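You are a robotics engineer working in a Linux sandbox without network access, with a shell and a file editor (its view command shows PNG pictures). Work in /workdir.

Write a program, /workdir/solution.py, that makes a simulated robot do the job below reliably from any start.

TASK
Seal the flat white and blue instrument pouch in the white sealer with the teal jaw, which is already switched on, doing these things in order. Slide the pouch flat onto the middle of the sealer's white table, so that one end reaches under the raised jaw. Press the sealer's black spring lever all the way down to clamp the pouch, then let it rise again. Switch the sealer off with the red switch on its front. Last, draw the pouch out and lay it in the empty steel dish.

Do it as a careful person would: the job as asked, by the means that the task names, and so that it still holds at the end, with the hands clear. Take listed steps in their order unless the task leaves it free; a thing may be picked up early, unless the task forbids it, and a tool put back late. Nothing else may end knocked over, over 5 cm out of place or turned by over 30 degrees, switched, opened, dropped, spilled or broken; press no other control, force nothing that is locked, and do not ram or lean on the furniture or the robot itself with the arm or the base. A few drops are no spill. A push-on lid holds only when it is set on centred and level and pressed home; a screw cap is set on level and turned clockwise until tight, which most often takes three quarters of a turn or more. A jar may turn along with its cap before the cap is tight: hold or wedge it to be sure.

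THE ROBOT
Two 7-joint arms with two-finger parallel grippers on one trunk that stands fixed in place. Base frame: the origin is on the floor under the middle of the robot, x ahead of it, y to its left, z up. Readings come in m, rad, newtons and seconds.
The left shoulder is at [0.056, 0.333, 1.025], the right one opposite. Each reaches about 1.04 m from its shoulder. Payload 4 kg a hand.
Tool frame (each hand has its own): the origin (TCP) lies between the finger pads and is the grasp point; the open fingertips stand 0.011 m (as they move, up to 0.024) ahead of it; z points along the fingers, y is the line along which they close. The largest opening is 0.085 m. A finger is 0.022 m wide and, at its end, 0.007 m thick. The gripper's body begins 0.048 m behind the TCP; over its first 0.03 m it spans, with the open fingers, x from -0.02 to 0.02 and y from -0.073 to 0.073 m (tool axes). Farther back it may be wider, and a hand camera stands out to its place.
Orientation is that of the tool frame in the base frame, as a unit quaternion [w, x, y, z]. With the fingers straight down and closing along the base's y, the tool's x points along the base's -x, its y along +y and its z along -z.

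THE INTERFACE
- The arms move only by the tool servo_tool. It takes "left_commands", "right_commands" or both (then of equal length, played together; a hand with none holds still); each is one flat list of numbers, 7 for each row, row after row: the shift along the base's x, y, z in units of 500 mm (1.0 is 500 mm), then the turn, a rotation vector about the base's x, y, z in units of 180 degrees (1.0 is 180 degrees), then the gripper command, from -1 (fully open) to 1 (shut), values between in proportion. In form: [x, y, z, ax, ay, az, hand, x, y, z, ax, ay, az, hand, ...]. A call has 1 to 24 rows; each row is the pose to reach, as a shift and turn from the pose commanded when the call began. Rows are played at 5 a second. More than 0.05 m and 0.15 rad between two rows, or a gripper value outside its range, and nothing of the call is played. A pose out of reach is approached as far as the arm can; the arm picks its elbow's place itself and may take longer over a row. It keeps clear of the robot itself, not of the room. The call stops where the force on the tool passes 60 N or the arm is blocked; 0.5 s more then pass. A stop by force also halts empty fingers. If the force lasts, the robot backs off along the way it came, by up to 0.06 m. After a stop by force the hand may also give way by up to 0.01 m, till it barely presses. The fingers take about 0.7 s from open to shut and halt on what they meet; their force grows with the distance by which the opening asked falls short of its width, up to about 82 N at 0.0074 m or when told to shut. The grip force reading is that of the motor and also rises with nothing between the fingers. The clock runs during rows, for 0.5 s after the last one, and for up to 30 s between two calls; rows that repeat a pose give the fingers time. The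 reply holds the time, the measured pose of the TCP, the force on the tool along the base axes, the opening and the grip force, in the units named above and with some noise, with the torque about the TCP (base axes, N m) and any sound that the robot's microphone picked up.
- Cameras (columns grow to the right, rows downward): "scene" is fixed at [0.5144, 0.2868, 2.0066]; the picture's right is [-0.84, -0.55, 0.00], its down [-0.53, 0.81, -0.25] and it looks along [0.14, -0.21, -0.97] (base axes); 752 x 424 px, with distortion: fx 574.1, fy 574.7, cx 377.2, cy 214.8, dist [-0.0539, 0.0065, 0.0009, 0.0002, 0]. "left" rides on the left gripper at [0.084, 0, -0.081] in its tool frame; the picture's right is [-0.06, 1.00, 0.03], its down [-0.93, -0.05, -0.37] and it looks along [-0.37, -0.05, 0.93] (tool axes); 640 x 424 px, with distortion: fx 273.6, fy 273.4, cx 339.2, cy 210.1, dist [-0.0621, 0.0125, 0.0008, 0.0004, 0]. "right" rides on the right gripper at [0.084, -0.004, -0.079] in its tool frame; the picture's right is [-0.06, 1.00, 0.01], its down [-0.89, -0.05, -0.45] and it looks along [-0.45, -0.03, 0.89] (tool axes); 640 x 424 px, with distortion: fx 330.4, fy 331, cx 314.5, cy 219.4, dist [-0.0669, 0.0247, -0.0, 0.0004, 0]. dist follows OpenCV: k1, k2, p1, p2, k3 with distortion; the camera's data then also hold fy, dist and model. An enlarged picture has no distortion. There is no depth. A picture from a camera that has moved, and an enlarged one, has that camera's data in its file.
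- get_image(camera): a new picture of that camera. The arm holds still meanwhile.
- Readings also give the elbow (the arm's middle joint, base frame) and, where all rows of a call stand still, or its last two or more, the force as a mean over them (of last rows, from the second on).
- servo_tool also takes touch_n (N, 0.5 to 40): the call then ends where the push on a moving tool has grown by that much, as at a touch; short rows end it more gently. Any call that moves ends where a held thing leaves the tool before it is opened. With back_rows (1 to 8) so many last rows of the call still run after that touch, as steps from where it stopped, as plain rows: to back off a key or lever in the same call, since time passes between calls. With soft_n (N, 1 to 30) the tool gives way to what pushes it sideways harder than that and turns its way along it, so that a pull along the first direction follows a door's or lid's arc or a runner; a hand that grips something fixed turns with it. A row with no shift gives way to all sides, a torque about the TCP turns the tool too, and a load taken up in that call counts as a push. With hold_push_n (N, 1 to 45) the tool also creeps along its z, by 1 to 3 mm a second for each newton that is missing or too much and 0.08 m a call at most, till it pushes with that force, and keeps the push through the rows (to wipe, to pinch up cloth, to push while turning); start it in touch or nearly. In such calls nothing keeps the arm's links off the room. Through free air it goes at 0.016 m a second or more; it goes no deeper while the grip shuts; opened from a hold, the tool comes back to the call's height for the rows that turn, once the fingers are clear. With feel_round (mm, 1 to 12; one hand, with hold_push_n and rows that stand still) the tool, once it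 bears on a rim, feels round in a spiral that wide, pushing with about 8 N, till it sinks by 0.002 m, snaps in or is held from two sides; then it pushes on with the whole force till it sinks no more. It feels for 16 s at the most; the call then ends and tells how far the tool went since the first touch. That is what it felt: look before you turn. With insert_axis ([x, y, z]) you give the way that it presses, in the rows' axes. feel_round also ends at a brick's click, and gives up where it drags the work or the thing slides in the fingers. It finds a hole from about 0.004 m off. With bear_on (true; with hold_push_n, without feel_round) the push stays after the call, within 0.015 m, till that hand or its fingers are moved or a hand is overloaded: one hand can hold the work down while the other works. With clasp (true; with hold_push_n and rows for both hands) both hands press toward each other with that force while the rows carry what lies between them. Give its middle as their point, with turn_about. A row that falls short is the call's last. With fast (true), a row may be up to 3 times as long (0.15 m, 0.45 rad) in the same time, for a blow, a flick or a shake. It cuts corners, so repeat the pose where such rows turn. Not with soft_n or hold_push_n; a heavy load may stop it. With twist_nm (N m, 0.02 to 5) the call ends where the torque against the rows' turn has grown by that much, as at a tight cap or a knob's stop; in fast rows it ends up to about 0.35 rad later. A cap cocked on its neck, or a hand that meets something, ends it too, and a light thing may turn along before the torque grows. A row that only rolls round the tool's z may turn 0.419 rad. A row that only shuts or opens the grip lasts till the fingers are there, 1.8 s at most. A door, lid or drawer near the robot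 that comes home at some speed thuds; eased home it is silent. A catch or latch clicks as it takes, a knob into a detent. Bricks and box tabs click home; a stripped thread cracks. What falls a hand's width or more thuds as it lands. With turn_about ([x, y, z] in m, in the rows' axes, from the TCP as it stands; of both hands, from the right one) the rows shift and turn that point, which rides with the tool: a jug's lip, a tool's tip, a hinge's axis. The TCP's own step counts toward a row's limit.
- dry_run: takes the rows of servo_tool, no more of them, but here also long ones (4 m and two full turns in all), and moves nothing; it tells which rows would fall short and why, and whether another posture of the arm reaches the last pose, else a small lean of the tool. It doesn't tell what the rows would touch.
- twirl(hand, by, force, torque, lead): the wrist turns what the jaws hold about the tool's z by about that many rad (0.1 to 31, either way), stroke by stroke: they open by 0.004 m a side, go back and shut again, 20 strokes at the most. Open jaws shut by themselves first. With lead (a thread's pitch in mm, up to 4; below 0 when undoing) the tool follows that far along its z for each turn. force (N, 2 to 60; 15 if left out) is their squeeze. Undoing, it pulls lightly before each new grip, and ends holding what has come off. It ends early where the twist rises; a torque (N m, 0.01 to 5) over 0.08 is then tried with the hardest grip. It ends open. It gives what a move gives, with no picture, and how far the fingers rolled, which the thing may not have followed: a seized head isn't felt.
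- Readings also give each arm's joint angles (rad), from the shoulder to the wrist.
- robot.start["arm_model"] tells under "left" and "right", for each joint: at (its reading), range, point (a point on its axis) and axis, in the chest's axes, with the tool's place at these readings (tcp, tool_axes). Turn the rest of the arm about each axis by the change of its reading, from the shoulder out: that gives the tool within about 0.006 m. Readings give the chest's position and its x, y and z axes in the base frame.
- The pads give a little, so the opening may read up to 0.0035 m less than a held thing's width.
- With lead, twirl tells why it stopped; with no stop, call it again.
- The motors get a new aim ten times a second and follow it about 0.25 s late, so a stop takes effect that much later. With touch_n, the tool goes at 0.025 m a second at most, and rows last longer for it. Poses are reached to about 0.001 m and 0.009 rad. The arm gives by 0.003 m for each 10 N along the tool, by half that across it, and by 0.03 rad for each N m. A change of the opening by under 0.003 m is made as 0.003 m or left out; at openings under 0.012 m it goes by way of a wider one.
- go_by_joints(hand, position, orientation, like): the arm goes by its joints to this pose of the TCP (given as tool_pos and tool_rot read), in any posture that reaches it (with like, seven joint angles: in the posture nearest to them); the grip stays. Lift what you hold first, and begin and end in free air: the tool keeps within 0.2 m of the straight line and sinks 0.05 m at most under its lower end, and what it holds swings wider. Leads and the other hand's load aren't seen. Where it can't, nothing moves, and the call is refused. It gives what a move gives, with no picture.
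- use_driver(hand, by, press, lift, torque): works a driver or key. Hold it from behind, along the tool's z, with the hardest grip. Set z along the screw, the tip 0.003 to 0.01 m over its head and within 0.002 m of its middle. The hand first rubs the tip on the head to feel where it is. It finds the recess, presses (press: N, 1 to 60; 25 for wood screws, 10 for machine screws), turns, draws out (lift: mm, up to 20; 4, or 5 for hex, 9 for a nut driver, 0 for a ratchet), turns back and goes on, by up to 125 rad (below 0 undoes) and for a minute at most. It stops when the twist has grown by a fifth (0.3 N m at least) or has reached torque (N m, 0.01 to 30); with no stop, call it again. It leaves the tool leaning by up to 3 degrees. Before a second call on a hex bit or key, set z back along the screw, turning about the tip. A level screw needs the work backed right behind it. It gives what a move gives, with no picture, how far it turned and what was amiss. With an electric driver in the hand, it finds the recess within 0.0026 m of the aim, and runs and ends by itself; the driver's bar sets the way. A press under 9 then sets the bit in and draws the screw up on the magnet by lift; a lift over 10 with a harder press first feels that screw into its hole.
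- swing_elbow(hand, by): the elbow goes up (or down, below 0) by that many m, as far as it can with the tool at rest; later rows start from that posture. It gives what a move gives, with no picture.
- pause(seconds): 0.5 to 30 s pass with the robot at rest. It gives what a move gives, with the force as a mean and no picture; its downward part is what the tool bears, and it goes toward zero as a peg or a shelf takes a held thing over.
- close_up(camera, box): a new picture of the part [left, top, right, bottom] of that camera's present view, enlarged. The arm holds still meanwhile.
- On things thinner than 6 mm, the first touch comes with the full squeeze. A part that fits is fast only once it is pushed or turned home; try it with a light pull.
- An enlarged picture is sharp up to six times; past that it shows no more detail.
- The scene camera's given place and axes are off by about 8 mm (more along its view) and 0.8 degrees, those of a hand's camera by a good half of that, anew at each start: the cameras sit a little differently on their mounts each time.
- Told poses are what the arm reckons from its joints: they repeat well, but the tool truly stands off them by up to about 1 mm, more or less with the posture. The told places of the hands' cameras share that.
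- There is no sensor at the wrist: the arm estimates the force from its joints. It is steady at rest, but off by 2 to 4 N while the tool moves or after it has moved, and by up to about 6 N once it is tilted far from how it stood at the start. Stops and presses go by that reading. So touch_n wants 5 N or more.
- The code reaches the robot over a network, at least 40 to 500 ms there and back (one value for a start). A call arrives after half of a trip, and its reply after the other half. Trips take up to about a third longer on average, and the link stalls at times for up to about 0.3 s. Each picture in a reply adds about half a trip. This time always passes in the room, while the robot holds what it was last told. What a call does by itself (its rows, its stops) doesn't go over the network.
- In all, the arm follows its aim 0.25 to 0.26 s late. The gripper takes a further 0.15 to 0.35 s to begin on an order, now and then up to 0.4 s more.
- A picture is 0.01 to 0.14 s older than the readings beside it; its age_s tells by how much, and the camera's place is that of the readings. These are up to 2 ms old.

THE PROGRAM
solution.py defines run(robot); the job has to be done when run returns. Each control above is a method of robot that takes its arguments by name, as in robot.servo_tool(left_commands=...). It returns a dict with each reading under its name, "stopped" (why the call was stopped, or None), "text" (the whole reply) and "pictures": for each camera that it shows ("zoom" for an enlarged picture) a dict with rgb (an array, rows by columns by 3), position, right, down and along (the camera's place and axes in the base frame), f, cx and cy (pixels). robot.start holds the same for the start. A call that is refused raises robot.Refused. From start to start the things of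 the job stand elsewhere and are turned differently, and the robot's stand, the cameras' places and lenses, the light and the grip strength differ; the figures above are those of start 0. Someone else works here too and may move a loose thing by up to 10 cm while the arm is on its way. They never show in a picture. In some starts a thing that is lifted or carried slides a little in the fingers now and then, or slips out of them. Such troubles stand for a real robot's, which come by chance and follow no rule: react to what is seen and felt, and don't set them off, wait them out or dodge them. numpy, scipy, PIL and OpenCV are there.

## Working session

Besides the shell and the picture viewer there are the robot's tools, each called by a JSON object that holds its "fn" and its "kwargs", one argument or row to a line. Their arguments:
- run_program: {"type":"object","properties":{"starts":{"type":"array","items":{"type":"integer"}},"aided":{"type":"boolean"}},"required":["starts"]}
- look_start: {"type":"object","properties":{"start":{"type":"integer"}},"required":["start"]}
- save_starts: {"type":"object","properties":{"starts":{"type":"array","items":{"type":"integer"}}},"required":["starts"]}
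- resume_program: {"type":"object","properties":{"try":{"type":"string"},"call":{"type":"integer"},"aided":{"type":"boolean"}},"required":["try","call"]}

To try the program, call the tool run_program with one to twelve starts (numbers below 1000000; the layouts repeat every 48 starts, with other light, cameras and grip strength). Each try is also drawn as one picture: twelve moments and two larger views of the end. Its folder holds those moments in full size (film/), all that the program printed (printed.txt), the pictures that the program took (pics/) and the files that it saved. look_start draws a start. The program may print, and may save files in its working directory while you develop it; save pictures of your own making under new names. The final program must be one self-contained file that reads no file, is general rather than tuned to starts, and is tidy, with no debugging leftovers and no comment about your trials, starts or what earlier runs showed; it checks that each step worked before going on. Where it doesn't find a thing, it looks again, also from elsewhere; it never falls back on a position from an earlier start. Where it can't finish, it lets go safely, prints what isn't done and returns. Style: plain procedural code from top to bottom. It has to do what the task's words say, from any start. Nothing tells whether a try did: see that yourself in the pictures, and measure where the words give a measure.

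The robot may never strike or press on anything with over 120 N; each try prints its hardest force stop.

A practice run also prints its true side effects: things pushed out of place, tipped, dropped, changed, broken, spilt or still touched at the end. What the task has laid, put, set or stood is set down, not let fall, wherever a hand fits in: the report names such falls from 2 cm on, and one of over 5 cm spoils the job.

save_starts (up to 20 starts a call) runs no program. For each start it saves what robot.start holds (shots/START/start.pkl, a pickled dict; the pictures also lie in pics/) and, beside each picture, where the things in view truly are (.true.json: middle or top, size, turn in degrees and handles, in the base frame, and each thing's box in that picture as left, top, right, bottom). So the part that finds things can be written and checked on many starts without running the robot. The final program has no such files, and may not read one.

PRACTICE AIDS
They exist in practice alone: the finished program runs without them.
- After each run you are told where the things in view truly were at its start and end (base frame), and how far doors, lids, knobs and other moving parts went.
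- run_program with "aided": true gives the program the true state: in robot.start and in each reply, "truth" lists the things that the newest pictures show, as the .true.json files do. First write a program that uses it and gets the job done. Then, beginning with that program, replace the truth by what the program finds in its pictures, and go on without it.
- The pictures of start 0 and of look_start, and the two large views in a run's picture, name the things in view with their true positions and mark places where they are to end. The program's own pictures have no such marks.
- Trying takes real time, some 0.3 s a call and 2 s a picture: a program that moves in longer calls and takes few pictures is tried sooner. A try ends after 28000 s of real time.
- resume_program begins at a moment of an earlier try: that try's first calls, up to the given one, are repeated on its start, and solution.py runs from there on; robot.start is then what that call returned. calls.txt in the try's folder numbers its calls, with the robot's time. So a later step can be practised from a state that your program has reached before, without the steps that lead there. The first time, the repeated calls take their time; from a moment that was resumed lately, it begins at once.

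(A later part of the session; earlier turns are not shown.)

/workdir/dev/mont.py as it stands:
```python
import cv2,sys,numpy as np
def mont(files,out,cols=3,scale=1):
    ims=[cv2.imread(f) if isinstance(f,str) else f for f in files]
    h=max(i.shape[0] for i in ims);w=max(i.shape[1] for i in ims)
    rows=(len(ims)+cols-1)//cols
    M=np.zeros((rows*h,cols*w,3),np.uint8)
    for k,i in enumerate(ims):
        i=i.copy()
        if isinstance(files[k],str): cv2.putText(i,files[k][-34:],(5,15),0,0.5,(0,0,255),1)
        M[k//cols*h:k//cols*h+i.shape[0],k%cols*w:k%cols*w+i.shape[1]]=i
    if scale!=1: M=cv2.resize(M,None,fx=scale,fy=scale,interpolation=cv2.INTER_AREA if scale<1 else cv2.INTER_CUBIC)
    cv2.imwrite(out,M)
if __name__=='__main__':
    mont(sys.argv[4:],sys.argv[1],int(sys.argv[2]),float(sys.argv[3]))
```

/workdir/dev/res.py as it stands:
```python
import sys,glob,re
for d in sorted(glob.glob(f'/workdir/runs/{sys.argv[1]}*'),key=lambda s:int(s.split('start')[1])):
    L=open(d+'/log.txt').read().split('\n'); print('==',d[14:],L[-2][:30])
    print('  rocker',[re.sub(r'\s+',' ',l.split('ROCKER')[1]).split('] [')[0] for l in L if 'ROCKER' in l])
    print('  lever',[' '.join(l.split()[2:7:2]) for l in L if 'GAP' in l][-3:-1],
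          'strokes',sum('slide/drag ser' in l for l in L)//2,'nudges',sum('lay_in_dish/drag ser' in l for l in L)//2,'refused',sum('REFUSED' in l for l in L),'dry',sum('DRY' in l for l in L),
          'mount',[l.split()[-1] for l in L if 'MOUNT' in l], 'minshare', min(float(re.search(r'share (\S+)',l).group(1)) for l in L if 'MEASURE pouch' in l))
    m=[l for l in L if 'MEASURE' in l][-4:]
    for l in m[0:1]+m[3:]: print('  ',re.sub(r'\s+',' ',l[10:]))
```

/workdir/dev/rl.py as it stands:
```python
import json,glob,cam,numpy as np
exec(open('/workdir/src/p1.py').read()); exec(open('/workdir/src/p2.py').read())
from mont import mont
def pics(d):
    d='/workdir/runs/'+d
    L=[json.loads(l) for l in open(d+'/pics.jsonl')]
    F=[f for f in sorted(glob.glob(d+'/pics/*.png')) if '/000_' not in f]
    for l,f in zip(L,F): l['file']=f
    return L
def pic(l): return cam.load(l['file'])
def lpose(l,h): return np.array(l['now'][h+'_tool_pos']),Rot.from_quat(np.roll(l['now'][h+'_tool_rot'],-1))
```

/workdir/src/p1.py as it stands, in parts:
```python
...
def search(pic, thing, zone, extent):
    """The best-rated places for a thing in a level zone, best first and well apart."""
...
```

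{"fn": "run_program", "kwargs": {
  "starts": [24,6,3,12,21],
  "aided": true
}}

```text
start 24: the program ran to its end; ended at 497 s after 237 calls; force stops 0; side effects: none; picture: runs/040_start24/film.png
truly, at the start (base frame, m): instrument pouch middle [0.592, 0.188, 0.856], turned 108.0 degrees; sealer table top [0.873, 0.085, 0.901], turned -95.0 degrees; sealer lever middle [0.933, 0.079, 0.976], turned to -0.0 degrees (shut 0.0, open 28.0); pouch sealer power switch middle [0.758, 0.02, 0.879], turned to 12.0 degrees (shut -12.0, open 12.0); instrument dish middle [0.675, -0.245, 0.859], turned 4.0 degrees
truly, at the end (base frame, m): instrument pouch middle [0.685, -0.245, 0.86], turned 94.0 degrees; sealer table top [0.872, 0.085, 0.901], turned -96.0 degrees; sealer lever middle [0.932, 0.079, 0.976], turned to -0.0 degrees (shut 0.0, open 28.0); pouch sealer power switch middle [0.756, 0.02, 0.879], turned to -12.0 degrees (shut -12.0, open 12.0); instrument dish middle [0.683, -0.244, 0.859], turned 4.0 degrees; sponge middle [0.602, -0.46, 0.867]
truly, parts that move: sealer lever turns from 0 (shut) to 28 (open) degrees: -0 at the start, -0 to 27.4 on the way, -0 at the end; pouch sealer power switch turns from -12 (shut) to 12 (open) degrees: 12 at the start, -12 to 12 on the way, -12 at the end; autoclave start button slides from 0 (shut) to 3 (open) mm: -0 at the start, -0 to -0 on the way, -0 at the end; autoclave power switch turns from -12 (shut) to 12 (open) degrees: -12 at the start, -12 to -12 on the way, -12 at the end; autoclave vent valve turns from 0 (shut) to 90 (open) degrees: 0 at the start, 0 to 0 on the way, 0 at the end; cleaning drawer slides from 0 (shut) to 450 (open) mm: 0 at the start, 0 to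 0 on the way, 0 at the end; ultrasonic bath lid turns from 0 (shut) to 100 (open) degrees: -0 at the start, -0 to -0 on the way, -0 at the end; ultrasonic bath start button slides from 0 (shut) to 3 (open) mm: -0 at the start, -0 to -0 on the way, -0 at the end
seal_pouch: the fingers missed the pouch

start 6: the program ran to its end; ended at 419 s after 216 calls; force stops 0; side effects: none; picture: runs/040_start6/film.png
truly, at the start (base frame, m): instrument pouch middle [0.579, 0.127, 0.861], turned -31.0 degrees; sealer table top [0.856, 0.273, 0.906], turned -84.0 degrees; sealer lever middle [0.917, 0.279, 0.981], turned to -0.0 degrees (shut 0.0, open 28.0); pouch sealer power switch middle [0.756, 0.188, 0.884], turned to 12.0 degrees (shut -12.0, open 12.0); instrument dish middle [0.606, -0.137, 0.864], turned 118.0 degrees
truly, at the end (base frame, m): instrument pouch middle [0.616, -0.152, 0.865], turned -150.0 degrees; sealer table top [0.856, 0.273, 0.906], turned -84.0 degrees; sealer lever middle [0.917, 0.279, 0.981], turned to -0.0 degrees (shut 0.0, open 28.0); pouch sealer power switch middle [0.756, 0.188, 0.884], turned to -12.0 degrees (shut -12.0, open 12.0); instrument dish middle [0.611, -0.158, 0.864], turned 120.0 degrees; autoclave vent valve middle [0.576, 0.618, 0.941], turned to 0.0 degrees (shut 0.0, open 90.0)
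truly, parts that move: sealer lever turns from 0 (shut) to 28 (open) degrees: -0 at the start, -0 to 27.4 on the way, -0 at the end; pouch sealer power switch turns from -12 (shut) to 12 (open) degrees: 12 at the start, -12 to 12 on the way, -12 at the end; autoclave start button slides from 0 (shut) to 3 (open) mm: -0 at the start, -0 to -0 on the way, -0 at the end; autoclave power switch turns from -12 (shut) to 12 (open) degrees: -12 at the start, -12 to -12 on the way, -12 at the end; autoclave vent valve turns from 0 (shut) to 90 (open) degrees: 0 at the start, 0 to 0 on the way, 0 at the end; cleaning drawer slides from 0 (shut) to 450 (open) mm: 0 at the start, 0 to 0 on the way, 0 at the end; ultrasonic bath lid turns from 0 (shut) to 100 (open) degrees: -0 at the start, -0 to -0 on the way, -0 at the end; ultrasonic bath start button slides from 0 (shut) to 3 (open) mm: -0 at the start, -0 to -0 on the way, -0 at the end

start 3: the program ran to its end; ended at 448 s after 198 calls; force stops 0; side effects: none; picture: runs/040_start3/film.png
truly, at the start (base frame, m): instrument pouch middle [0.634, 0.341, 0.87], turned -173.0 degrees; sealer table top [0.861, 0.229, 0.916], turned -87.0 degrees; sealer lever middle [0.922, 0.231, 0.991], turned to -0.0 degrees (shut 0.0, open 28.0); instrument dish middle [0.582, -0.206, 0.874], turned 8.0 degrees; autoclave power switch middle [0.604, 0.613, 1.035], turned to -12.0 degrees (shut -12.0, open 12.0); autoclave start button middle [0.607, 0.563, 1.036], slid to -0.0 (shut 0.0, open 0.003); autoclave vent valve middle [0.599, 0.587, 0.951], turned to 0.0 degrees (shut 0.0, open 90.0); autoclave door middle [0.611, 0.788, 1.007], turned to 0.0 degrees (shut 0.0, open 105.0)
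truly, at the end (base frame, m): instrument pouch middle [0.584, -0.204, 0.874], turned -82.0 degrees; sealer table top [0.861, 0.229, 0.916], turned -87.0 degrees; sealer lever middle [0.922, 0.231, 0.991], turned to -0.0 degrees (shut 0.0, open 28.0); pouch sealer power switch middle [0.756, 0.149, 0.893], turned to -12.0 degrees (shut -12.0, open 12.0); instrument dish middle [0.583, -0.206, 0.874], turned 8.0 degrees; sponge middle [0.699, -0.329, 0.882]
truly, parts that move: sealer lever turns from 0 (shut) to 28 (open) degrees: -0 at the start, -0 to 27.4 on the way, -0 at the end; autoclave power switch turns from -12 (shut) to 12 (open) degrees: -12 at the start, -12 to -12 on the way, -12 at the end; autoclave start button slides from 0 (shut) to 3 (open) mm: -0 at the start, -0 to -0 on the way, -0 at the end; autoclave vent valve turns from 0 (shut) to 90 (open) degrees: 0 at the start, 0 to 0 on the way, 0 at the end; autoclave door turns from 0 (shut) to 105 (open) degrees: 0 at the start, 0 to 0 on the way, 0 at the end; pouch sealer power switch turns from -12 (shut) to 12 (open) degrees: 12 at the start, -12 to 12 on the way, -12 at the end; cleaning drawer slides from 0 (shut) to 450 (open) mm: 0 at the start, 0 to 0 on the way, 0 at the end; ultrasonic bath lid turns from 0 (shut) to 100 (open) degrees: -0 at the start, -0 to -0 on the way, -0 at the end

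start 12: the program ran to its end; ended at 546 s after 216 calls; force stops 0; side effects: none; picture: runs/040_start12/film.png
truly, at the start (base frame, m): instrument pouch middle [0.672, 0.288, 0.873], turned -154.0 degrees; sealer table top [0.882, 0.05, 0.918], turned -97.0 degrees; sealer lever middle [0.943, 0.043, 0.993], turned to -0.0 degrees (shut 0.0, open 28.0); pouch sealer power switch middle [0.766, -0.012, 0.896], turned to 12.0 degrees (shut -12.0, open 12.0); instrument dish middle [0.627, -0.274, 0.876], turned -116.0 degrees; autoclave power switch middle [0.689, 0.47, 1.038], turned to -12.0 degrees (shut -12.0, open 12.0); autoclave start button middle [0.684, 0.421, 1.038], slid to -0.0 (shut 0.0, open 0.003)
truly, at the end (base frame, m): instrument pouch middle [0.628, -0.272, 0.877], turned -26.0 degrees; sealer table top [0.882, 0.05, 0.918], turned -97.0 degrees; sealer lever middle [0.943, 0.043, 0.993], turned to -0.0 degrees (shut 0.0, open 28.0); pouch sealer power switch middle [0.766, -0.012, 0.896], turned to -12.0 degrees (shut -12.0, open 12.0); instrument dish middle [0.627, -0.273, 0.876], turned -116.0 degrees; sponge middle [0.646, -0.476, 0.884]; autoclave vent valve middle [0.681, 0.446, 0.953], turned to 0.0 degrees (shut 0.0, open 90.0)
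truly, parts that move: sealer lever turns from 0 (shut) to 28 (open) degrees: -0 at the start, -0 to 27.4 on the way, -0 at the end; pouch sealer power switch turns from -12 (shut) to 12 (open) degrees: 12 at the start, -12 to 12 on the way, -12 at the end; autoclave power switch turns from -12 (shut) to 12 (open) degrees: -12 at the start, -12 to -12 on the way, -12 at the end; autoclave start button slides from 0 (shut) to 3 (open) mm: -0 at the start, -0 to -0 on the way, -0 at the end; autoclave vent valve turns from 0 (shut) to 90 (open) degrees: 0 at the start, 0 to 0 on the way, 0 at the end; cleaning drawer slides from 0 (shut) to 450 (open) mm: 0 at the start, 0 to 0 on the way, 0 at the end; ultrasonic bath lid turns from 0 (shut) to 100 (open) degrees: -0 at the start, -0 to -0 on the way, -0 at the end; ultrasonic bath start button slides from 0 (shut) to 3 (open) mm: -0 at the start, -0 to -0 on the way, -0 at the end

start 21: the program ran to its end; ended at 441 s after 213 calls; force stops 0; side effects: none; picture: runs/040_start21/film.png
truly, at the start (base frame, m): instrument pouch middle [0.741, 0.285, 0.857], turned 173.0 degrees; sealer table top [0.902, 0.064, 0.903], turned -94.0 degrees; sealer lever middle [0.963, 0.059, 0.978], turned to -0.0 degrees (shut 0.0, open 28.0); pouch sealer power switch middle [0.788, -0.003, 0.881], turned to 12.0 degrees (shut -12.0, open 12.0); instrument dish middle [0.71, -0.231, 0.861], turned 132.0 degrees; autoclave power switch middle [0.694, 0.476, 1.022], turned to -12.0 degrees (shut -12.0, open 12.0); autoclave start button middle [0.69, 0.426, 1.023], slid to -0.0 (shut 0.0, open 0.003)
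truly, at the end (base frame, m): instrument pouch middle [0.714, -0.232, 0.861], turned 41.0 degrees; sealer table top [0.903, 0.064, 0.903], turned -94.0 degrees; sealer lever middle [0.963, 0.059, 0.978], turned to -0.0 degrees (shut 0.0, open 28.0); pouch sealer power switch middle [0.789, -0.003, 0.88], turned to -12.0 degrees (shut -12.0, open 12.0); instrument dish middle [0.711, -0.232, 0.861], turned 131.0 degrees; sponge middle [0.648, -0.498, 0.869]
truly, parts that move: sealer lever turns from 0 (shut) to 28 (open) degrees: -0 at the start, -0 to 27.5 on the way, -0 at the end; pouch sealer power switch turns from -12 (shut) to 12 (open) degrees: 12 at the start, -12 to 12 on the way, -12 at the end; autoclave power switch turns from -12 (shut) to 12 (open) degrees: -12 at the start, -12 to -12 on the way, -12 at the end; autoclave start button slides from 0 (shut) to 3 (open) mm: -0 at the start, -0 to -0 on the way, -0 at the end; cleaning drawer slides from 0 (shut) to 450 (open) mm: 0 at the start, 0 to 0 on the way, 0 at the end; autoclave vent valve turns from 0 (shut) to 90 (open) degrees: 0 at the start, 0 to 0 on the way, 0 at the end; ultrasonic bath lid turns from 0 (shut) to 100 (open) degrees: -0 at the start, -0 to -0 on the way, -0 at the end; ultrasonic bath start button slides from 0 (shut) to 3 (open) mm: -0 at the start, -0 to -0 on the way, -0 at the end
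```

```bash
cd /workdir; python3 dev/res.py 040; for s in 24 6 21; do echo == $s; grep GAP runs/040_start$s/log.txt | cut -c1-170; done; grep -n -B7 -A8 "take ser" runs/040_start24/log.txt | sed -E 's/ q \[[^]]*\]//; s/seal_pouch\/insert_pouch\///' | cut -c1-200 | head -40
```

```text
== 040_start3 cpu 24.085692716
  rocker [' [0.0001 0.038 ] 12.0 [0.758, 0.149, 0.894]', ' [0.0003 0.0255] -12.0 [0.758, 0.149, 0.894]']
  lever ['35.5 0.3 27.2', '37.0 -0.1 27.4'] strokes 6 nudges 0 refused 1 dry 2 mount ['1.00', '0.98'] minshare 0.75
    dish [ 0.5815 -0.2052 0.8651] hd 8.3 sc 1.004 tilt 0.0 0.0 share 0.92 err [-1.5 0.8 -0.9] 0.3
    pouch [ 0.5834 -0.204 0.8693] hd 8.1 sc 1.001 tilt -0.1 0.2 share 1.00 err [-0.6 0. -0.7] 0.1
== 040_start6 cpu 24.908055373
  rocker [' [-0.0022 0.0355] 12.0 [0.757, 0.188, 0.884]', ' [-0.002 0.0245] -12.0 [0.757, 0.188, 0.884]']
  lever ['29.5 0.9 27.4', '31.0 0.9 27.4'] strokes 8 nudges 1 refused 0 dry 0 mount ['1.00', '1.00'] minshare 0.78
    dish [ 0.6019 -0.142 0.8557] hd 119.9 sc 1.002 tilt 0.0 0.0 share 0.76 err [-9.1 16. -0.3] -0.1
    pouch [ 0.6166 -0.1535 0.8597] hd -60.2 sc 1.002 tilt 0.6 -0.3 share 1.00 err [ 0.6 -1.5 -0.3] -0.2
== 040_start12 cpu 25.025767493
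  rocker [' [0.0001 0.036 ] 12.0 [0.767, -0.012, 0.896]', ' [0.0004 0.025 ] -12.0 [0.767, -0.012, 0.896]']
  lever ['29.5 0.7 27.4', '31.0 0.7 27.4'] strokes 9 nudges 0 refused 1 dry 0 mount ['1.00', '1.00'] minshare 0.45
    dish [ 0.6286 -0.2701 0.868 ] hd 64.4 sc 0.993 tilt 0.0 0.0 share 1.00 err [1.6 2.9 0. ] 0.4
    pouch [ 0.6286 -0.2719 0.8726] hd 64.1 sc 1.000 tilt 0.5 0.2 share 1.00 err [0.6 0.1 0.6] 0.1
== 040_start21 cpu 25.835900740000003
  rocker [' [-0.0001 0.0375] 12.0 [0.789, -0.003, 0.881]', ' [-0.0003 0.0375] 11.9 [0.789, -0.003, 0.881]', ' [-0.0004 0.025 ] -12.0 [0.79, -0.003, 0.881]']
  lever ['35.5 1.4 27.4', '37.0 1.4 27.5'] strokes 7 nudges 0 refused 0 dry 0 mount ['1.00', '1.00'] minshare 0.12
    dish [ 0.7104 -0.2321 0.8528] hd 131.1 sc 0.999 tilt 0.0 0.0 share 1.00 err [-0.6 -0.1 -0.2] 0.1
    pouch [ 0.7138 -0.233 0.8579] hd 131.5 sc 1.000 tilt -2.0 0.5 share 1.00 err [-0.2 -1. 0.9] 0.5
== 040_start24 cpu 29.985904375
  rocker [' [-0.0006 0.0355] 12.0 [0.758, 0.02, 0.879]', ' [-0.0009 0.0225] -12.0 [0.758, 0.02, 0.879]']
  lever ['37.0 2.8 27.4', '38.5 2.6 27.4'] strokes 8 nudges 0 refused 2 dry 0 mount ['1.00', '1.00'] minshare 0.5
    dish [ 0.6802 -0.2445 0.8512] hd 4.4 sc 0.996 tilt 0.0 0.0 share 1.00 err [-2.8 -0.5 0.2] 0.4
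    pouch [ 0.6847 -0.2459 0.8542] hd 184.0 sc 1.002 tilt -1.1 -1.3 share 1.00 err [-0.3 -0.9 -0.8] 0.0
== 24
   GAP aim 28.0 gap 20.6 true 19.8 [-4.4, 3.4, 19.4] [-2.6, -4.7, 14.1] [0.873, -0.0134, 1.0019] [0.5, 0.9, 0.2, 1.4, 0.0, -0.4, -0.2]  
   GAP aim 29.5 gap 17.3 true 21.2 [-4.0, 3.7, 20.0] [-2.7, -4.1, 14.1] [0.8718, -0.0131, 0.999] [0.5, 0.9, 0.2, 1.4, 0.0, -0.5, -0.2]  
   GAP aim 31.0 gap 14.4 true 22.6 [-3.4, 3.3, 19.9] [-3.3, -3.2, 15.4] [0.8721, -0.0127, 0.9955] [0.5, 0.9, 0.2, 1.4, 0.0, -0.5, -0.2]  
   GAP aim 32.5 gap 11.0 true 23.9 [-4.7, 3.6, 20.8] [-2.9, -2.0, 15.7] [0.8713, -0.0123, 0.9925] [0.5, 0.9, 0.2, 1.4, 0.0, -0.5, -0.2]  
   GAP aim 34.0 gap 8.1 true 25.1 [-4.2, 3.2, 21.1] [-2.1, -2.2, 15.8] [0.8705, -0.0121, 0.9894] [0.5, 0.9, 0.2, 1.4, 0.0, -0.5, -0.2]  
   GAP aim 35.5 gap 4.6 true 26.6 [-4.2, 3.3, 21.3] [-3.0, -2.6, 16.6] [0.8701, -0.0119, 0.9861] [0.5, 0.9, 0.2, 1.4, 0.0, -0.5, -0.2] thud 
   GAP aim 37.0 gap 2.8 true 27.4 [-4.1, 3.5, 22.7] [-2.6, -4.1, 17.7] [0.8697, -0.012, 0.9836] [0.5, 0.9, 0.2, 1.4, 0.0, -0.5, -0.2]  
   GAP aim 38.5 gap 2.6 true 27.4 [-4.3, 3.7, 25.1] [-1.8, -2.8, 19.6] [0.87, -0.0119, 0.9835] [0.5, 0.9, 0.2, 1.4, 0.0, -0.5, -0.2]  
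   GAP aim -9.0 gap 75.0 true -0.0 [-1.9, 2.5, 0.3] [-0.7, -1.5, -1.7] [0.9176, -0.0166, 1.056] [0.4, 0.9, 0.1, 1.1, 0.1, -0.2, -0.2]  
== 6
   GAP aim 28.0 gap 2.4 true 26.8 [1.2, -4.1, 5.2] [-1.9, 1.2, 6.7] [0.8769, 0.1813, 0.9898] [0.6, 1.1, 0.1, 0.9, -0.0, -0.2, -0.0] thud 
   GAP aim 29.5 gap 0.9 true 27.4 [1.9, -4.2, 7.6] [-1.4, 1.7, 8.5] [0.8764, 0.1812, 0.9882] [0.6, 1.1, 0.1, 0.9, -0.0, -0.2, -0.0]  
   GAP aim 31.0 gap 0.9 true 27.4 [1.5, -4.2, 10.9] [-1.4, 1.4, 10.8] [0.8763, 0.1812, 0.9882] [0.6, 1.1, 0.1, 0.9, -0.0, -0.2, -0.0]  
   GAP aim -9.0 gap 75.0 true -0.0 [3.3, -3.7, 0.0] [-0.8, 0.3, 1.9] [0.9228, 0.1844, 1.0604] [0.5, 1.2, -0.0, 0.4, 0.0, 0.2, 0.0]  
== 21
   GAP aim 28.0 gap 14.6 true 21.9 [4.0, 0.4, 14.5] [-3.5, 0.4, 12.8] [0.9064, -0.0339, 0.9983] [0.0, 1.1, -0.6, 1.2, -0.3, -0.4, 0.8]  
   GAP aim 29.5 gap 11.5 true 23.2 [4.1, 0.7, 13.3] [-5.0, 1.6, 12.0] [0.9057, -0.0337, 0.9951] [0.0, 1.1, -0.6, 1.2, -0.3, -0.4, 0.8]  
   GAP aim 31.0 gap 8.4 true 24.6 [4.2, 1.5, 14.3] [-4.3, 0.5, 13.7] [0.9051, -0.0337, 0.992] [0.0, 1.1, -0.6, 1.2, -0.3, -0.5, 0.8]  
   GAP aim 32.5 gap 5.7 true 25.7 [4.8, 0.4, 14.4] [-2.4, 0.8, 14.9] [0.9045, -0.0336, 0.9895] [0.0, 1.1, -0.6, 1.2, -0.3, -0.5, 0.8]  
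   GAP aim 34.0 gap 2.5 true 27.0 [3.7, 0.8, 14.6] [-4.7, -0.1, 14.4] [0.904, -0.0333, 0.9861] [0.0, 1.1, -0.6, 1.2, -0.3, -0.5, 0.8] thud 
   GAP aim 35.5 gap 1.4 true 27.4 [4.1, 1.1, 16.6] [-5.5, 0.2, 16.5] [0.904, -0.0331, 0.985] [0.0, 1.1, -0.6, 1.2, -0.3, -0.5, 0.8]  
   GAP aim 37.0 gap 1.4 true 27.5 [3.1, 1.4, 20.0] [-4.0, 1.4, 18.5] [0.904, -0.0331, 0.985] [0.0, 1.1, -0.6, 1.2, -0.3, -0.5, 0.8]  
   GAP aim -9.0 gap 75.8 true -0.0 [5.2, -0.1, 1.9] [-3.3, 0.4, 1.5] [0.9513, -0.0369, 1.0584] [0.2, 1.0, -0.3, 1.0, -0.6, -0.1, 0.9]  
101-78 bring_to_edge/slide/look get_image left P [0.535, 0.058, 0.856] 175.0 0 [0.851, 0.86] D [0.675, -0.245, 0.859] 4.0
102-   MEASURE pouch [0.5342 0.0575 0.8512] hd 175.0 sc 1.003 tilt 0.0 0.0 share 1.00 err [-0.8 -0.5  0.2] 0.0
103-79 transfer/engage/park ser l 160.3 [0.5335, 0.0563, 1.0706] F [-0.1, 0.4, -0.3] o 0.0848 0.0  
104-80 transfer/engage/park ser l 164.0 [0.2905, 0.4095, 1.1491] F [0.3, 0.3, 1.2] o 0.0848 0.1  
105-80 transfer/engage/change_posture/by_joints go_by_joints REFUSED it found no way there; nothing moved
106-81 transfer/engage/change_posture/by_joints go_ r 169.6 [0.7185, -0.2058, 1.3581] F [-0.2, -1.0, -0.9] o 0.0851 0.1  
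107-82 transfer/engage/change_posture/by_joints go_ r 175.3 [0.38, -0.3301, 1.1304] F [0.8, -0.8, -0.7] o 0.0851 0.0  
108:84 transfer/take ser r 181.5 [0.4136, 0.0689, 0.8608] F [0.2, -1.2, -2.2] o 0.0304 0.2  
109-      TRUE [0.564, 0.01, 0.856] 171.0 0 [0.851, 0.86] intool [ 45. -49. 148.]
110:85 transfer/take ser r 185.7 [0.4533, 0.0638, 0.9123] F [-0.9, -1.4, -2.2] o 0.0304 0.0  
111-      TRUE [0.578, -0.015, 0.856] 170.0 0 [0.851, 0.86] intool [ 69.   8. 142.]
112-86 transfer/take/grip ser r 187.4 [0.4533, 0.0638, 0.9124] F [-0.9, -1.3, -2.2] o 0.0 40.9  
113-87 transfer/take/grip ser r 189.1 [0.4533, 0.0638, 0.9124] F [-0.9, -1.3, -2.3] o 0.03 0.1  
114:88 transfer/take ser r 191.4 [0.4481, 0.0646, 0.8612] F [-0.3, -1.0, 0.3] o 0.03 0.2  
115:89 transfer/take ser r 193.1 [0.3982, 0.0695, 0.9677] F [-1.1, -1.3, -3.0] o 0.03 0.0  
116-90 stand_clear/park ser r 194.4 [0.3798, 0.071, 1.037] F [-0.1, -0.8, -2.9] o 0.03 0.1  
117-91 stand_clear/park ser r 199.1 [0.3794, -0.3298, 1.13] F [0.4, 0.5, -0.6] o 0.03 0.1  
118-92 find/look get_image scene P [0.578, -0.015, 0.856] 170.0 0 [0.851, 0.86] D [0.675, -0.245, 0.859] 4.0
119-93 find/look_closely close_up scene P [0.578, -0.015, 0.856] 170.0 0 [0.851, 0.86] D [0.675, -0.245, 0.859] 4.0
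120-   MEASURE dish [ 0.6613 -0.2399  0.8512] hd 5.0 sc 0.987 tilt 0.0 0.0 share 1.00 err [-13.7   5.1   0.2] 1.0
121-94 locate_pouch/find/look get_image scene P [0.578, -0.015, 0.856] 170.0 0 [0.851, 0.86] D [0.675, -0.245, 0.859] 4.0
122-95 locate_pouch/find/look_closely close_up scene P [0.578, -0.015, 0.856] 170.0 0 [0.851, 0.86] D [0.675, -0.245, 0.859] 4.0
123-   MEASURE pouch [ 0.5633 -0.0139  0.8512] hd 530.8 sc 0.991 tilt 0.0 0.0 share 1.00 err [-14.7   1.1   0.2] 0.8
--
149-      TRUE [0.534, 0.059, 0.856] 174.0 0 [0.851, 0.86] intool [ 5. -2. 37.]
150-116 bring_to_edge/slide/ready_stroke ser l 238.1 [0.5332, 0.0561, 0.9482] F [-0.3, 2.3, -0.5] o 0.0848 0.1  
151-117 bring_to_edge/slide/look get_image left P [0.534, 0.059, 0.856] 174.0 0 [0.851, 0.86] D [0.675, -0.245, 0.859] 4.0
152-   MEASURE pouch [0.5337 0.0588 0.8512] hd 174.5 sc 1.002 tilt 0.0 0.0 share 1.00 err [-0.3 -0.2  0.2] 0.5
153-118 transfer/engage/park ser l 240.9 [0.534, 0.0565, 1.0702] F [-1.3, 1.2, 1.0] o 0.0851 0.0  
154-119 transfer/engage/park ser l 244.6 [0.2901, 0.41, 1.1492] F [-0.5, 0.8, -0.4] o 0.0848 0.1  
155-120 transfer/engage/change_posture/by_joints go_ r 253.4 [0.3803, -0.3299, 1.1295] F [-0.2, 0.3, -1.4] o 0.03 0.1  
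156:122 transfer/take ser r 259.8 [0.4125, 0.0705, 0.862] F [-0.5, -1.9, -1.3] o 0.03 0.1  
157:123 transfer/take ser r 263.9 [0.4534, 0.0663, 0.9119] F [0.2, -1.1, -1.9] o 0.03 0.3  
158-      TRUE [0.541, 0.058, 0.877] 174.0 15 [0.851, 0.903] intool [-0.  2. 95.]
159-124 transfer/take/grip ser r 265.8 [0.4535, 0.0663, 0.9121] F [0.4, -1.1, -1.5] o 0.0013 43.3  
160-      TRUE [0.545, 0.058, 0.884] 175.0 19 [0.851, 0.916] intool [-0. -5. 96.]
161-125 transfer/convey ser r 267.4 [0.4967, 0.0625, 0.9739] F [-0.7, -1.1, -3.3] o 0.0013 43.6  
162-      TRUE [0.588, 0.055, 0.944] 175.0 20 [0.91, 0.978] intool [-1. -4. 96.]
163-126 transfer/convey ser r 268.8 [0.5508, 0.0857, 0.9735] F [0.2, -1.6, -2.6] o 0.0013 43.7  
164-      TRUE [0.642, 0.078, 0.944] 175.0 20 [0.91, 0.978] intool [-1. -4. 96.]
```

```bash
cd /workdir; sed -n '/aim_at_dish/,$p' runs/040_start6/log.txt | sed -E 's/ q \[[^]]*\]//; s/lay_in_dish\///; s/get_image//' | cut -c1-170; cd dev; python3 -c "
from rl import *
L=pics('040_start6'); F=[l['file'] for l in L if 'see_into' in l['where']]
mont(F,'/workdir/view/a.png',2)"
```

```text
188 aim_at_dish/look  left P [0.623, -0.172, 0.974] -56.0 54 [0.898, 1.05] D [0.606, -0.137, 0.864] 118.0
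   MEASURE dish [ 0.6073 -0.1383  0.8557] hd 117.2 sc 1.001 tilt 0.0 0.0 share 1.00 err [ 1.3 -1.3 -0.3] -0.8
189 aim_at_dish/convey ser l 374.8 [0.5963, -0.1173, 1.058] F [1.9, -2.5, 0.4] o 0.0012 58.2  
      TRUE [0.636, -0.166, 0.969] -56.0 58 [0.89, 1.049] intool [-13.   6. 108.]
190 aim_at_dish/look  left P [0.636, -0.166, 0.969] -56.0 58 [0.89, 1.048] D [0.606, -0.137, 0.864] 118.0
   MEASURE dish [ 0.6073 -0.1381  0.8557] hd 117.2 sc 1.002 tilt 0.0 0.0 share 1.00 err [ 1.3 -1.1 -0.3] -0.8
192 let_down/convey ser l 376.8 [0.5902, -0.1059, 1.0209] F [1.6, -1.6, 1.9] o 0.0012 58.5  
      TRUE [0.634, -0.161, 0.938] -56.0 52 [0.864, 1.012] intool [-13.  -3. 108.]
193 let_down ser l 379.3 [0.5977, -0.1183, 1.0019] F [0.5, -2.8, 2.8] o 0.0012 58.4  
      TRUE [0.644, -0.184, 0.929] -57.0 43 [0.863, 0.994] intool [-12. -18. 106.]
194 let_down/grip ser l 380.9 [0.5979, -0.1186, 1.0026] F [1.4, -2.2, 2.7] o 0.0242 0.0  
      TRUE [0.636, -0.161, 0.871] -59.0 10 [0.86, 0.883] intool [-15.  37. 138.]
195 let_down ser l 382.1 [0.5968, -0.1186, 0.9984] F [1.4, -3.2, 1.8] o 0.046 0.1  
196 let_down ser l 387.8 [0.5677, -0.0614, 0.926] F [3.2, -2.5, 1.3] o 0.046 0.1  
197 let_down ser l 388.6 [0.5671, -0.0597, 0.9294] F [3.8, -1.7, 2.6] o 0.046 0.1  
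198 let_down ser l 390.5 [0.5588, -0.0429, 1.0241] F [3.3, -2.7, 0.2] o 0.046 0.0  
199 see_into_dish/engage/park ser l 391.5 [0.5529, -0.0318, 1.0655] F [2.9, -2.0, 0.6] o 0.046 0.1  
200 see_into_dish/engage/park ser l 396.6 [0.2896, 0.4097, 1.1501] F [1.8, -2.0, -0.8] o 0.046 0.1  
202 see_into_dish ser r 398.9 [0.5572, -0.1379, 0.9755] F [-1.8, -1.0, 1.2] o 0.085 0.1  
203 see_into_dish/look  right P [0.636, -0.161, 0.871] -59.0 10 [0.86, 0.883] D [0.621, -0.167, 0.864] 119.0
   MEASURE dish [ 0.6101 -0.1462  0.8557] hd 119.2 sc 1.002 tilt 0.0 0.0 share 0.38 err [-10.9  20.8  -0.3] 0.2
   MEASURE dish [ 0.6219 -0.1675  0.8557] hd 119.0 sc 1.002 tilt 0.0 0.0 share 0.68 err [ 0.9 -0.5 -0.3] -0.0
204 see_into_dish/look_closely close_up right P [0.636, -0.161, 0.871] -59.0 10 [0.86, 0.883] D [0.621, -0.167, 0.864] 119.0
   MEASURE pouch [ 0.6365 -0.1606  0.8664] hd -59.2 sc 1.002 tilt 0.0 0.0 share 0.93 err [0.5 0.4 6.4] -0.2
   MEASURE pouch [ 0.6364 -0.1609  0.8661] hd -59.4 sc 1.002 tilt -0.5 9.5 share 1.00 err [0.4 0.1 6.1] -0.4
206 ready_stroke ser r 402.9 [0.6356, -0.1613, 0.963] F [-1.8, -0.1, 2.1] o 0.085 0.1  
207 drag/touch ser r 405.8 [0.6371, -0.1606, 0.9061] F [-3.3, 1.2, 1.8] o 0.0331 0.1  
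208 drag/touch ser r 408.1 [0.6372, -0.1605, 0.8954] F [-0.8, 0.5, 3.9] o 0.0331 0.4  stopped in row 8 (right hand): the force on the tool changed by as much as was asked
      TRUE [0.634, -0.162, 0.871] -60.0 10 [0.86, 0.882] intool [-1.  4. 24.]
209 drag ser r 410.5 [0.6046, -0.1359, 0.8892] F [-1.2, -1.8, 5.2] o 0.0331 0.1  
      TRUE [0.617, -0.152, 0.864] -60.0 0 [0.86, 0.869] intool [20. -4. 25.]
210 drag ser r 411.5 [0.6039, -0.1363, 0.9095] F [-1.1, -2.0, 2.3] o 0.0331 0.0  
      TRUE [0.616, -0.152, 0.865] -60.0 0 [0.86, 0.869] intool [20. -4. 44.]
212 see_into_dish ser r 414.2 [0.5568, -0.1375, 0.975] F [-1.8, -0.6, 0.2] o 0.085 0.0  
213 see_into_dish/look  right P [0.616, -0.152, 0.865] -60.0 0 [0.86, 0.869] D [0.611, -0.158, 0.864] 120.0
   MEASURE dish [ 0.6019 -0.142   0.8557] hd 119.9 sc 1.002 tilt 0.0 0.0 share 0.76 err [-9.1 16.  -0.3] -0.1
   MEASURE dish [ 0.6089 -0.1589  0.8557] hd 120.1 sc 1.002 tilt 0.0 0.0 share 0.76 err [-2.1 -0.9 -0.3] 0.1
214 see_into_dish/look_closely close_up right P [0.616, -0.152, 0.865] -60.0 0 [0.86, 0.869] D [0.611, -0.158, 0.864] 120.0
   MEASURE pouch [ 0.6164 -0.1531  0.8593] hd -60.2 sc 1.002 tilt 0.0 0.0 share 1.00 err [ 0.4 -1.1 -0.7] -0.2
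   MEASURE pouch [ 0.6166 -0.1535  0.8597] hd -60.2 sc 1.002 tilt 0.6 -0.3 share 1.00 err [ 0.6 -1.5 -0.3] -0.2
215 stand_clear/park ser r 416.5 [0.5485, -0.1378, 1.0486] F [-3.1, 0.3, 0.5] o 0.085 0.0  
216 stand_clear/park ser r 418.6 [0.3802, -0.3304, 1.1299] F [-1.1, -1.1, 3.5] o 0.085 0.0  
cpu 24.908055373
```

View /workdir/view/a.png

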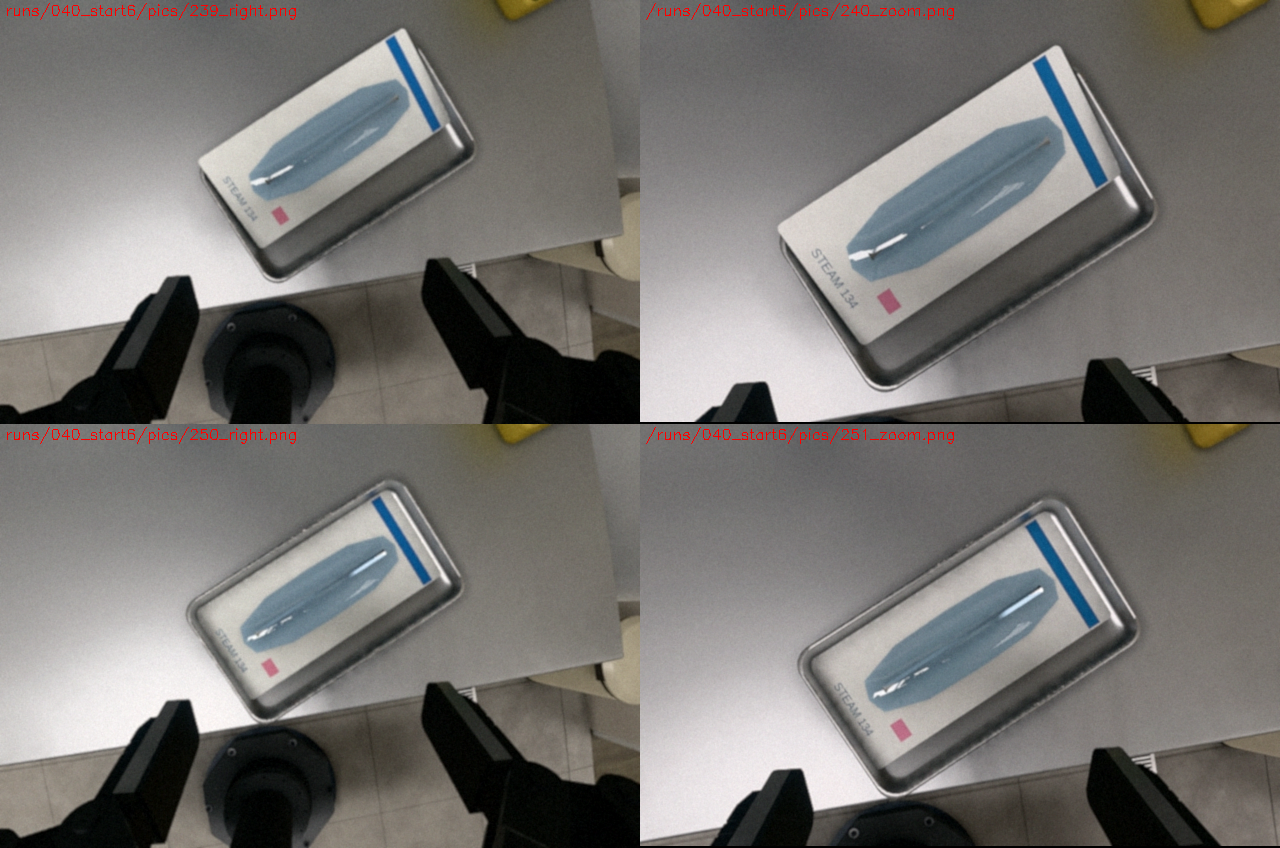

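```bash
cd /workdir; cat > dev/slip.py <<'E'
import sys,glob,re,numpy as np
for d in sorted(sum([glob.glob(f'/workdir/runs/{a}*') for a in sys.argv[1:]],[])):
    try: L=open(d+'/log.txt').read().split('\n')
    except: continue
    cur='';out=[];prev=None;D=[]
    for l in L:
        m=re.search(r' D (\[.*?\])',l)
        if m: D.append(eval(m.group(1)))
        if re.match(r'\d+ ',l):
            cur=l.split()[1]
            if 'take/grip' in cur: prev=None; out.append('|')
        m=re.search(r'intool \[(.*?)\]',l)
        if m and ('convey' in cur or 'take/grip' in cur):
            v=np.array([float(x) for x in m.group(1).split()])
            if prev is None or np.hypot(*(v-prev)[[0,2]])>3: out.append('%s(%d,%d)'%('' if prev is None else '>'+cur.split('/')[-2][:4],v[0],v[2])); prev=v
    if D: print(d[14:],*out,' dishmax %.0f'%(1000*np.linalg.norm(np.array(D)-D[0],axis=1).max()))
E
python3 dev/slip.py 02[2-8] 03[3-8] 040
```

```text
022_start10 | (1,91) >tran(0,97) | (0,92)  dishmax 70
022_start21 | (1,95) | (1,94)  dishmax 31
022_start31 | (0,93) >tran(-2,99) | (0,92)  dishmax 7
022_start7 | (1,94) | (0,93)  dishmax 122
022_start8 | (-1,94) | (2,91)  dishmax 0
022_start9 | (0,91) | (0,91)  dishmax 7
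023_start21  dishmax 0
024_start21  dishmax 0
025_start21  dishmax 0
026_start21  dishmax 0
027_start21  dishmax 0
028_start0 | (1,93) | (-1,93) >aim_(0,98)  dishmax 0
028_start11 | (-1,92) | (0,90)  dishmax 5
028_start12 | (0,92) | (0,92)  dishmax 1
028_start13 | (0,92)  dishmax 0
028_start14 | (1,94) | (1,92) >lay_(10,101)  dishmax 24
028_start20 | (0,91) | (-1,92)  dishmax 0
033_start10 | (-1,90) | (1,91)  dishmax 2
033_start13 | (-2,93) | (-1,90)  dishmax 0
033_start15 | (0,93) | (0,93)  dishmax 3
033_start16 | (0,94) >tran(0,100) | (-1,91) >lay_(-3,94)  dishmax 11
033_start21 | (2,96) | (1,95)  dishmax 3
033_start7 | (-1,93) | (1,93)  dishmax 13
034_start17 | (-1,92) | (-2,95)  dishmax 1
034_start18 | (1,93) | (1,93)  dishmax 6
034_start19 | (0,95) | (0,95)  dishmax 4
034_start22 | (1,93) | (-2,93)  dishmax 2
034_start23 | (0,92) | (-1,92)  dishmax 5
034_start24 | (0,93) >tran(0,97) >tran(-1,105) | (0,94)  dishmax 4
035_start25 | (1,94) | (1,94)  dishmax 2
035_start26 | (0,93) | (1,94)  dishmax 1
035_start27 | (0,93) | (0,94)  dishmax 4
035_start28 | (0,94) | (0,92)  dishmax 1
035_start29 | (0,91) | (-1,91)  dishmax 3
035_start30 | (-1,94) | (-1,93)  dishmax 3
035_start32 | (0,95) | (0,94)  dishmax 4
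035_start33 | (-1,92) | (0,90)  dishmax 2
035_start34 | (0,93) | (-2,93) >lay_(0,99)  dishmax 0
035_start35 | (0,93) | (-1,93)  dishmax 0
036_start26 | (0,94) | (1,94)  dishmax 1
036_start28 | (2,93) | (2,93)  dishmax 0
036_start32 | (0,95) | (-1,95)  dishmax 5
036_start35 | (-1,94) | (0,92)  dishmax 0
037_start0 | (0,93) >tran(-1,96) >conv(-1,102) | (-1,93) >conv(-1,97) | (-2,93)  dishmax 0
037_start1 | (1,90) >tran(2,87) >conv(2,101) | (3,93)  dishmax 1
037_start2 | (-2,92) >conv(-3,79) >conv(-3,95) | (2,92)  dishmax 1
037_start3 | (2,92) >conv(3,84) >conv(3,100) | (-1,90) | (-1,90) | (1,92) | (0,92) | (0,90) | (-1,92)  dishmax 0
037_start4 | (1,96) | (0,93) >conv(5,95) >lay_(14,83) >conv(20,75) >conv(65,231) | | | (-1,96)  dishmax 8
037_start5 | (1,94) >conv(0,99) >conv(-1,105) | (1,91) >conv(8,156)  dishmax 0
037_start6 | (0,93) | (1,92) >conv(-8,170)  dishmax 0
037_start8  dishmax 0
038_start8 | (0,94) | (0,91)  dishmax 0
040_start12 | (-1,93) | (1,92)  dishmax 1
040_start21 | (1,95) | (0,95)  dishmax 1
040_start24 | | | (0,96) | (0,95) >aim_(0,99)  dishmax 8
040_start3 | (0,93) | (-1,91)  dishmax 1
040_start6 | (0,92) | (2,92) >lay_(-18,101) >lay_(-14,106)  dishmax 34
```

```bash
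cd /workdir/dev; python3 -c "
from rl import *
F=[]
for r in ['040_start6','040_start12','028_start14','040_start24']:
  L=pics(r); F+=[l['file'] for l in L if 'aim_at' in l['where']][-1:]
mont(F,'/workdir/view/a.png',2)"
```

```text
(no output)
```

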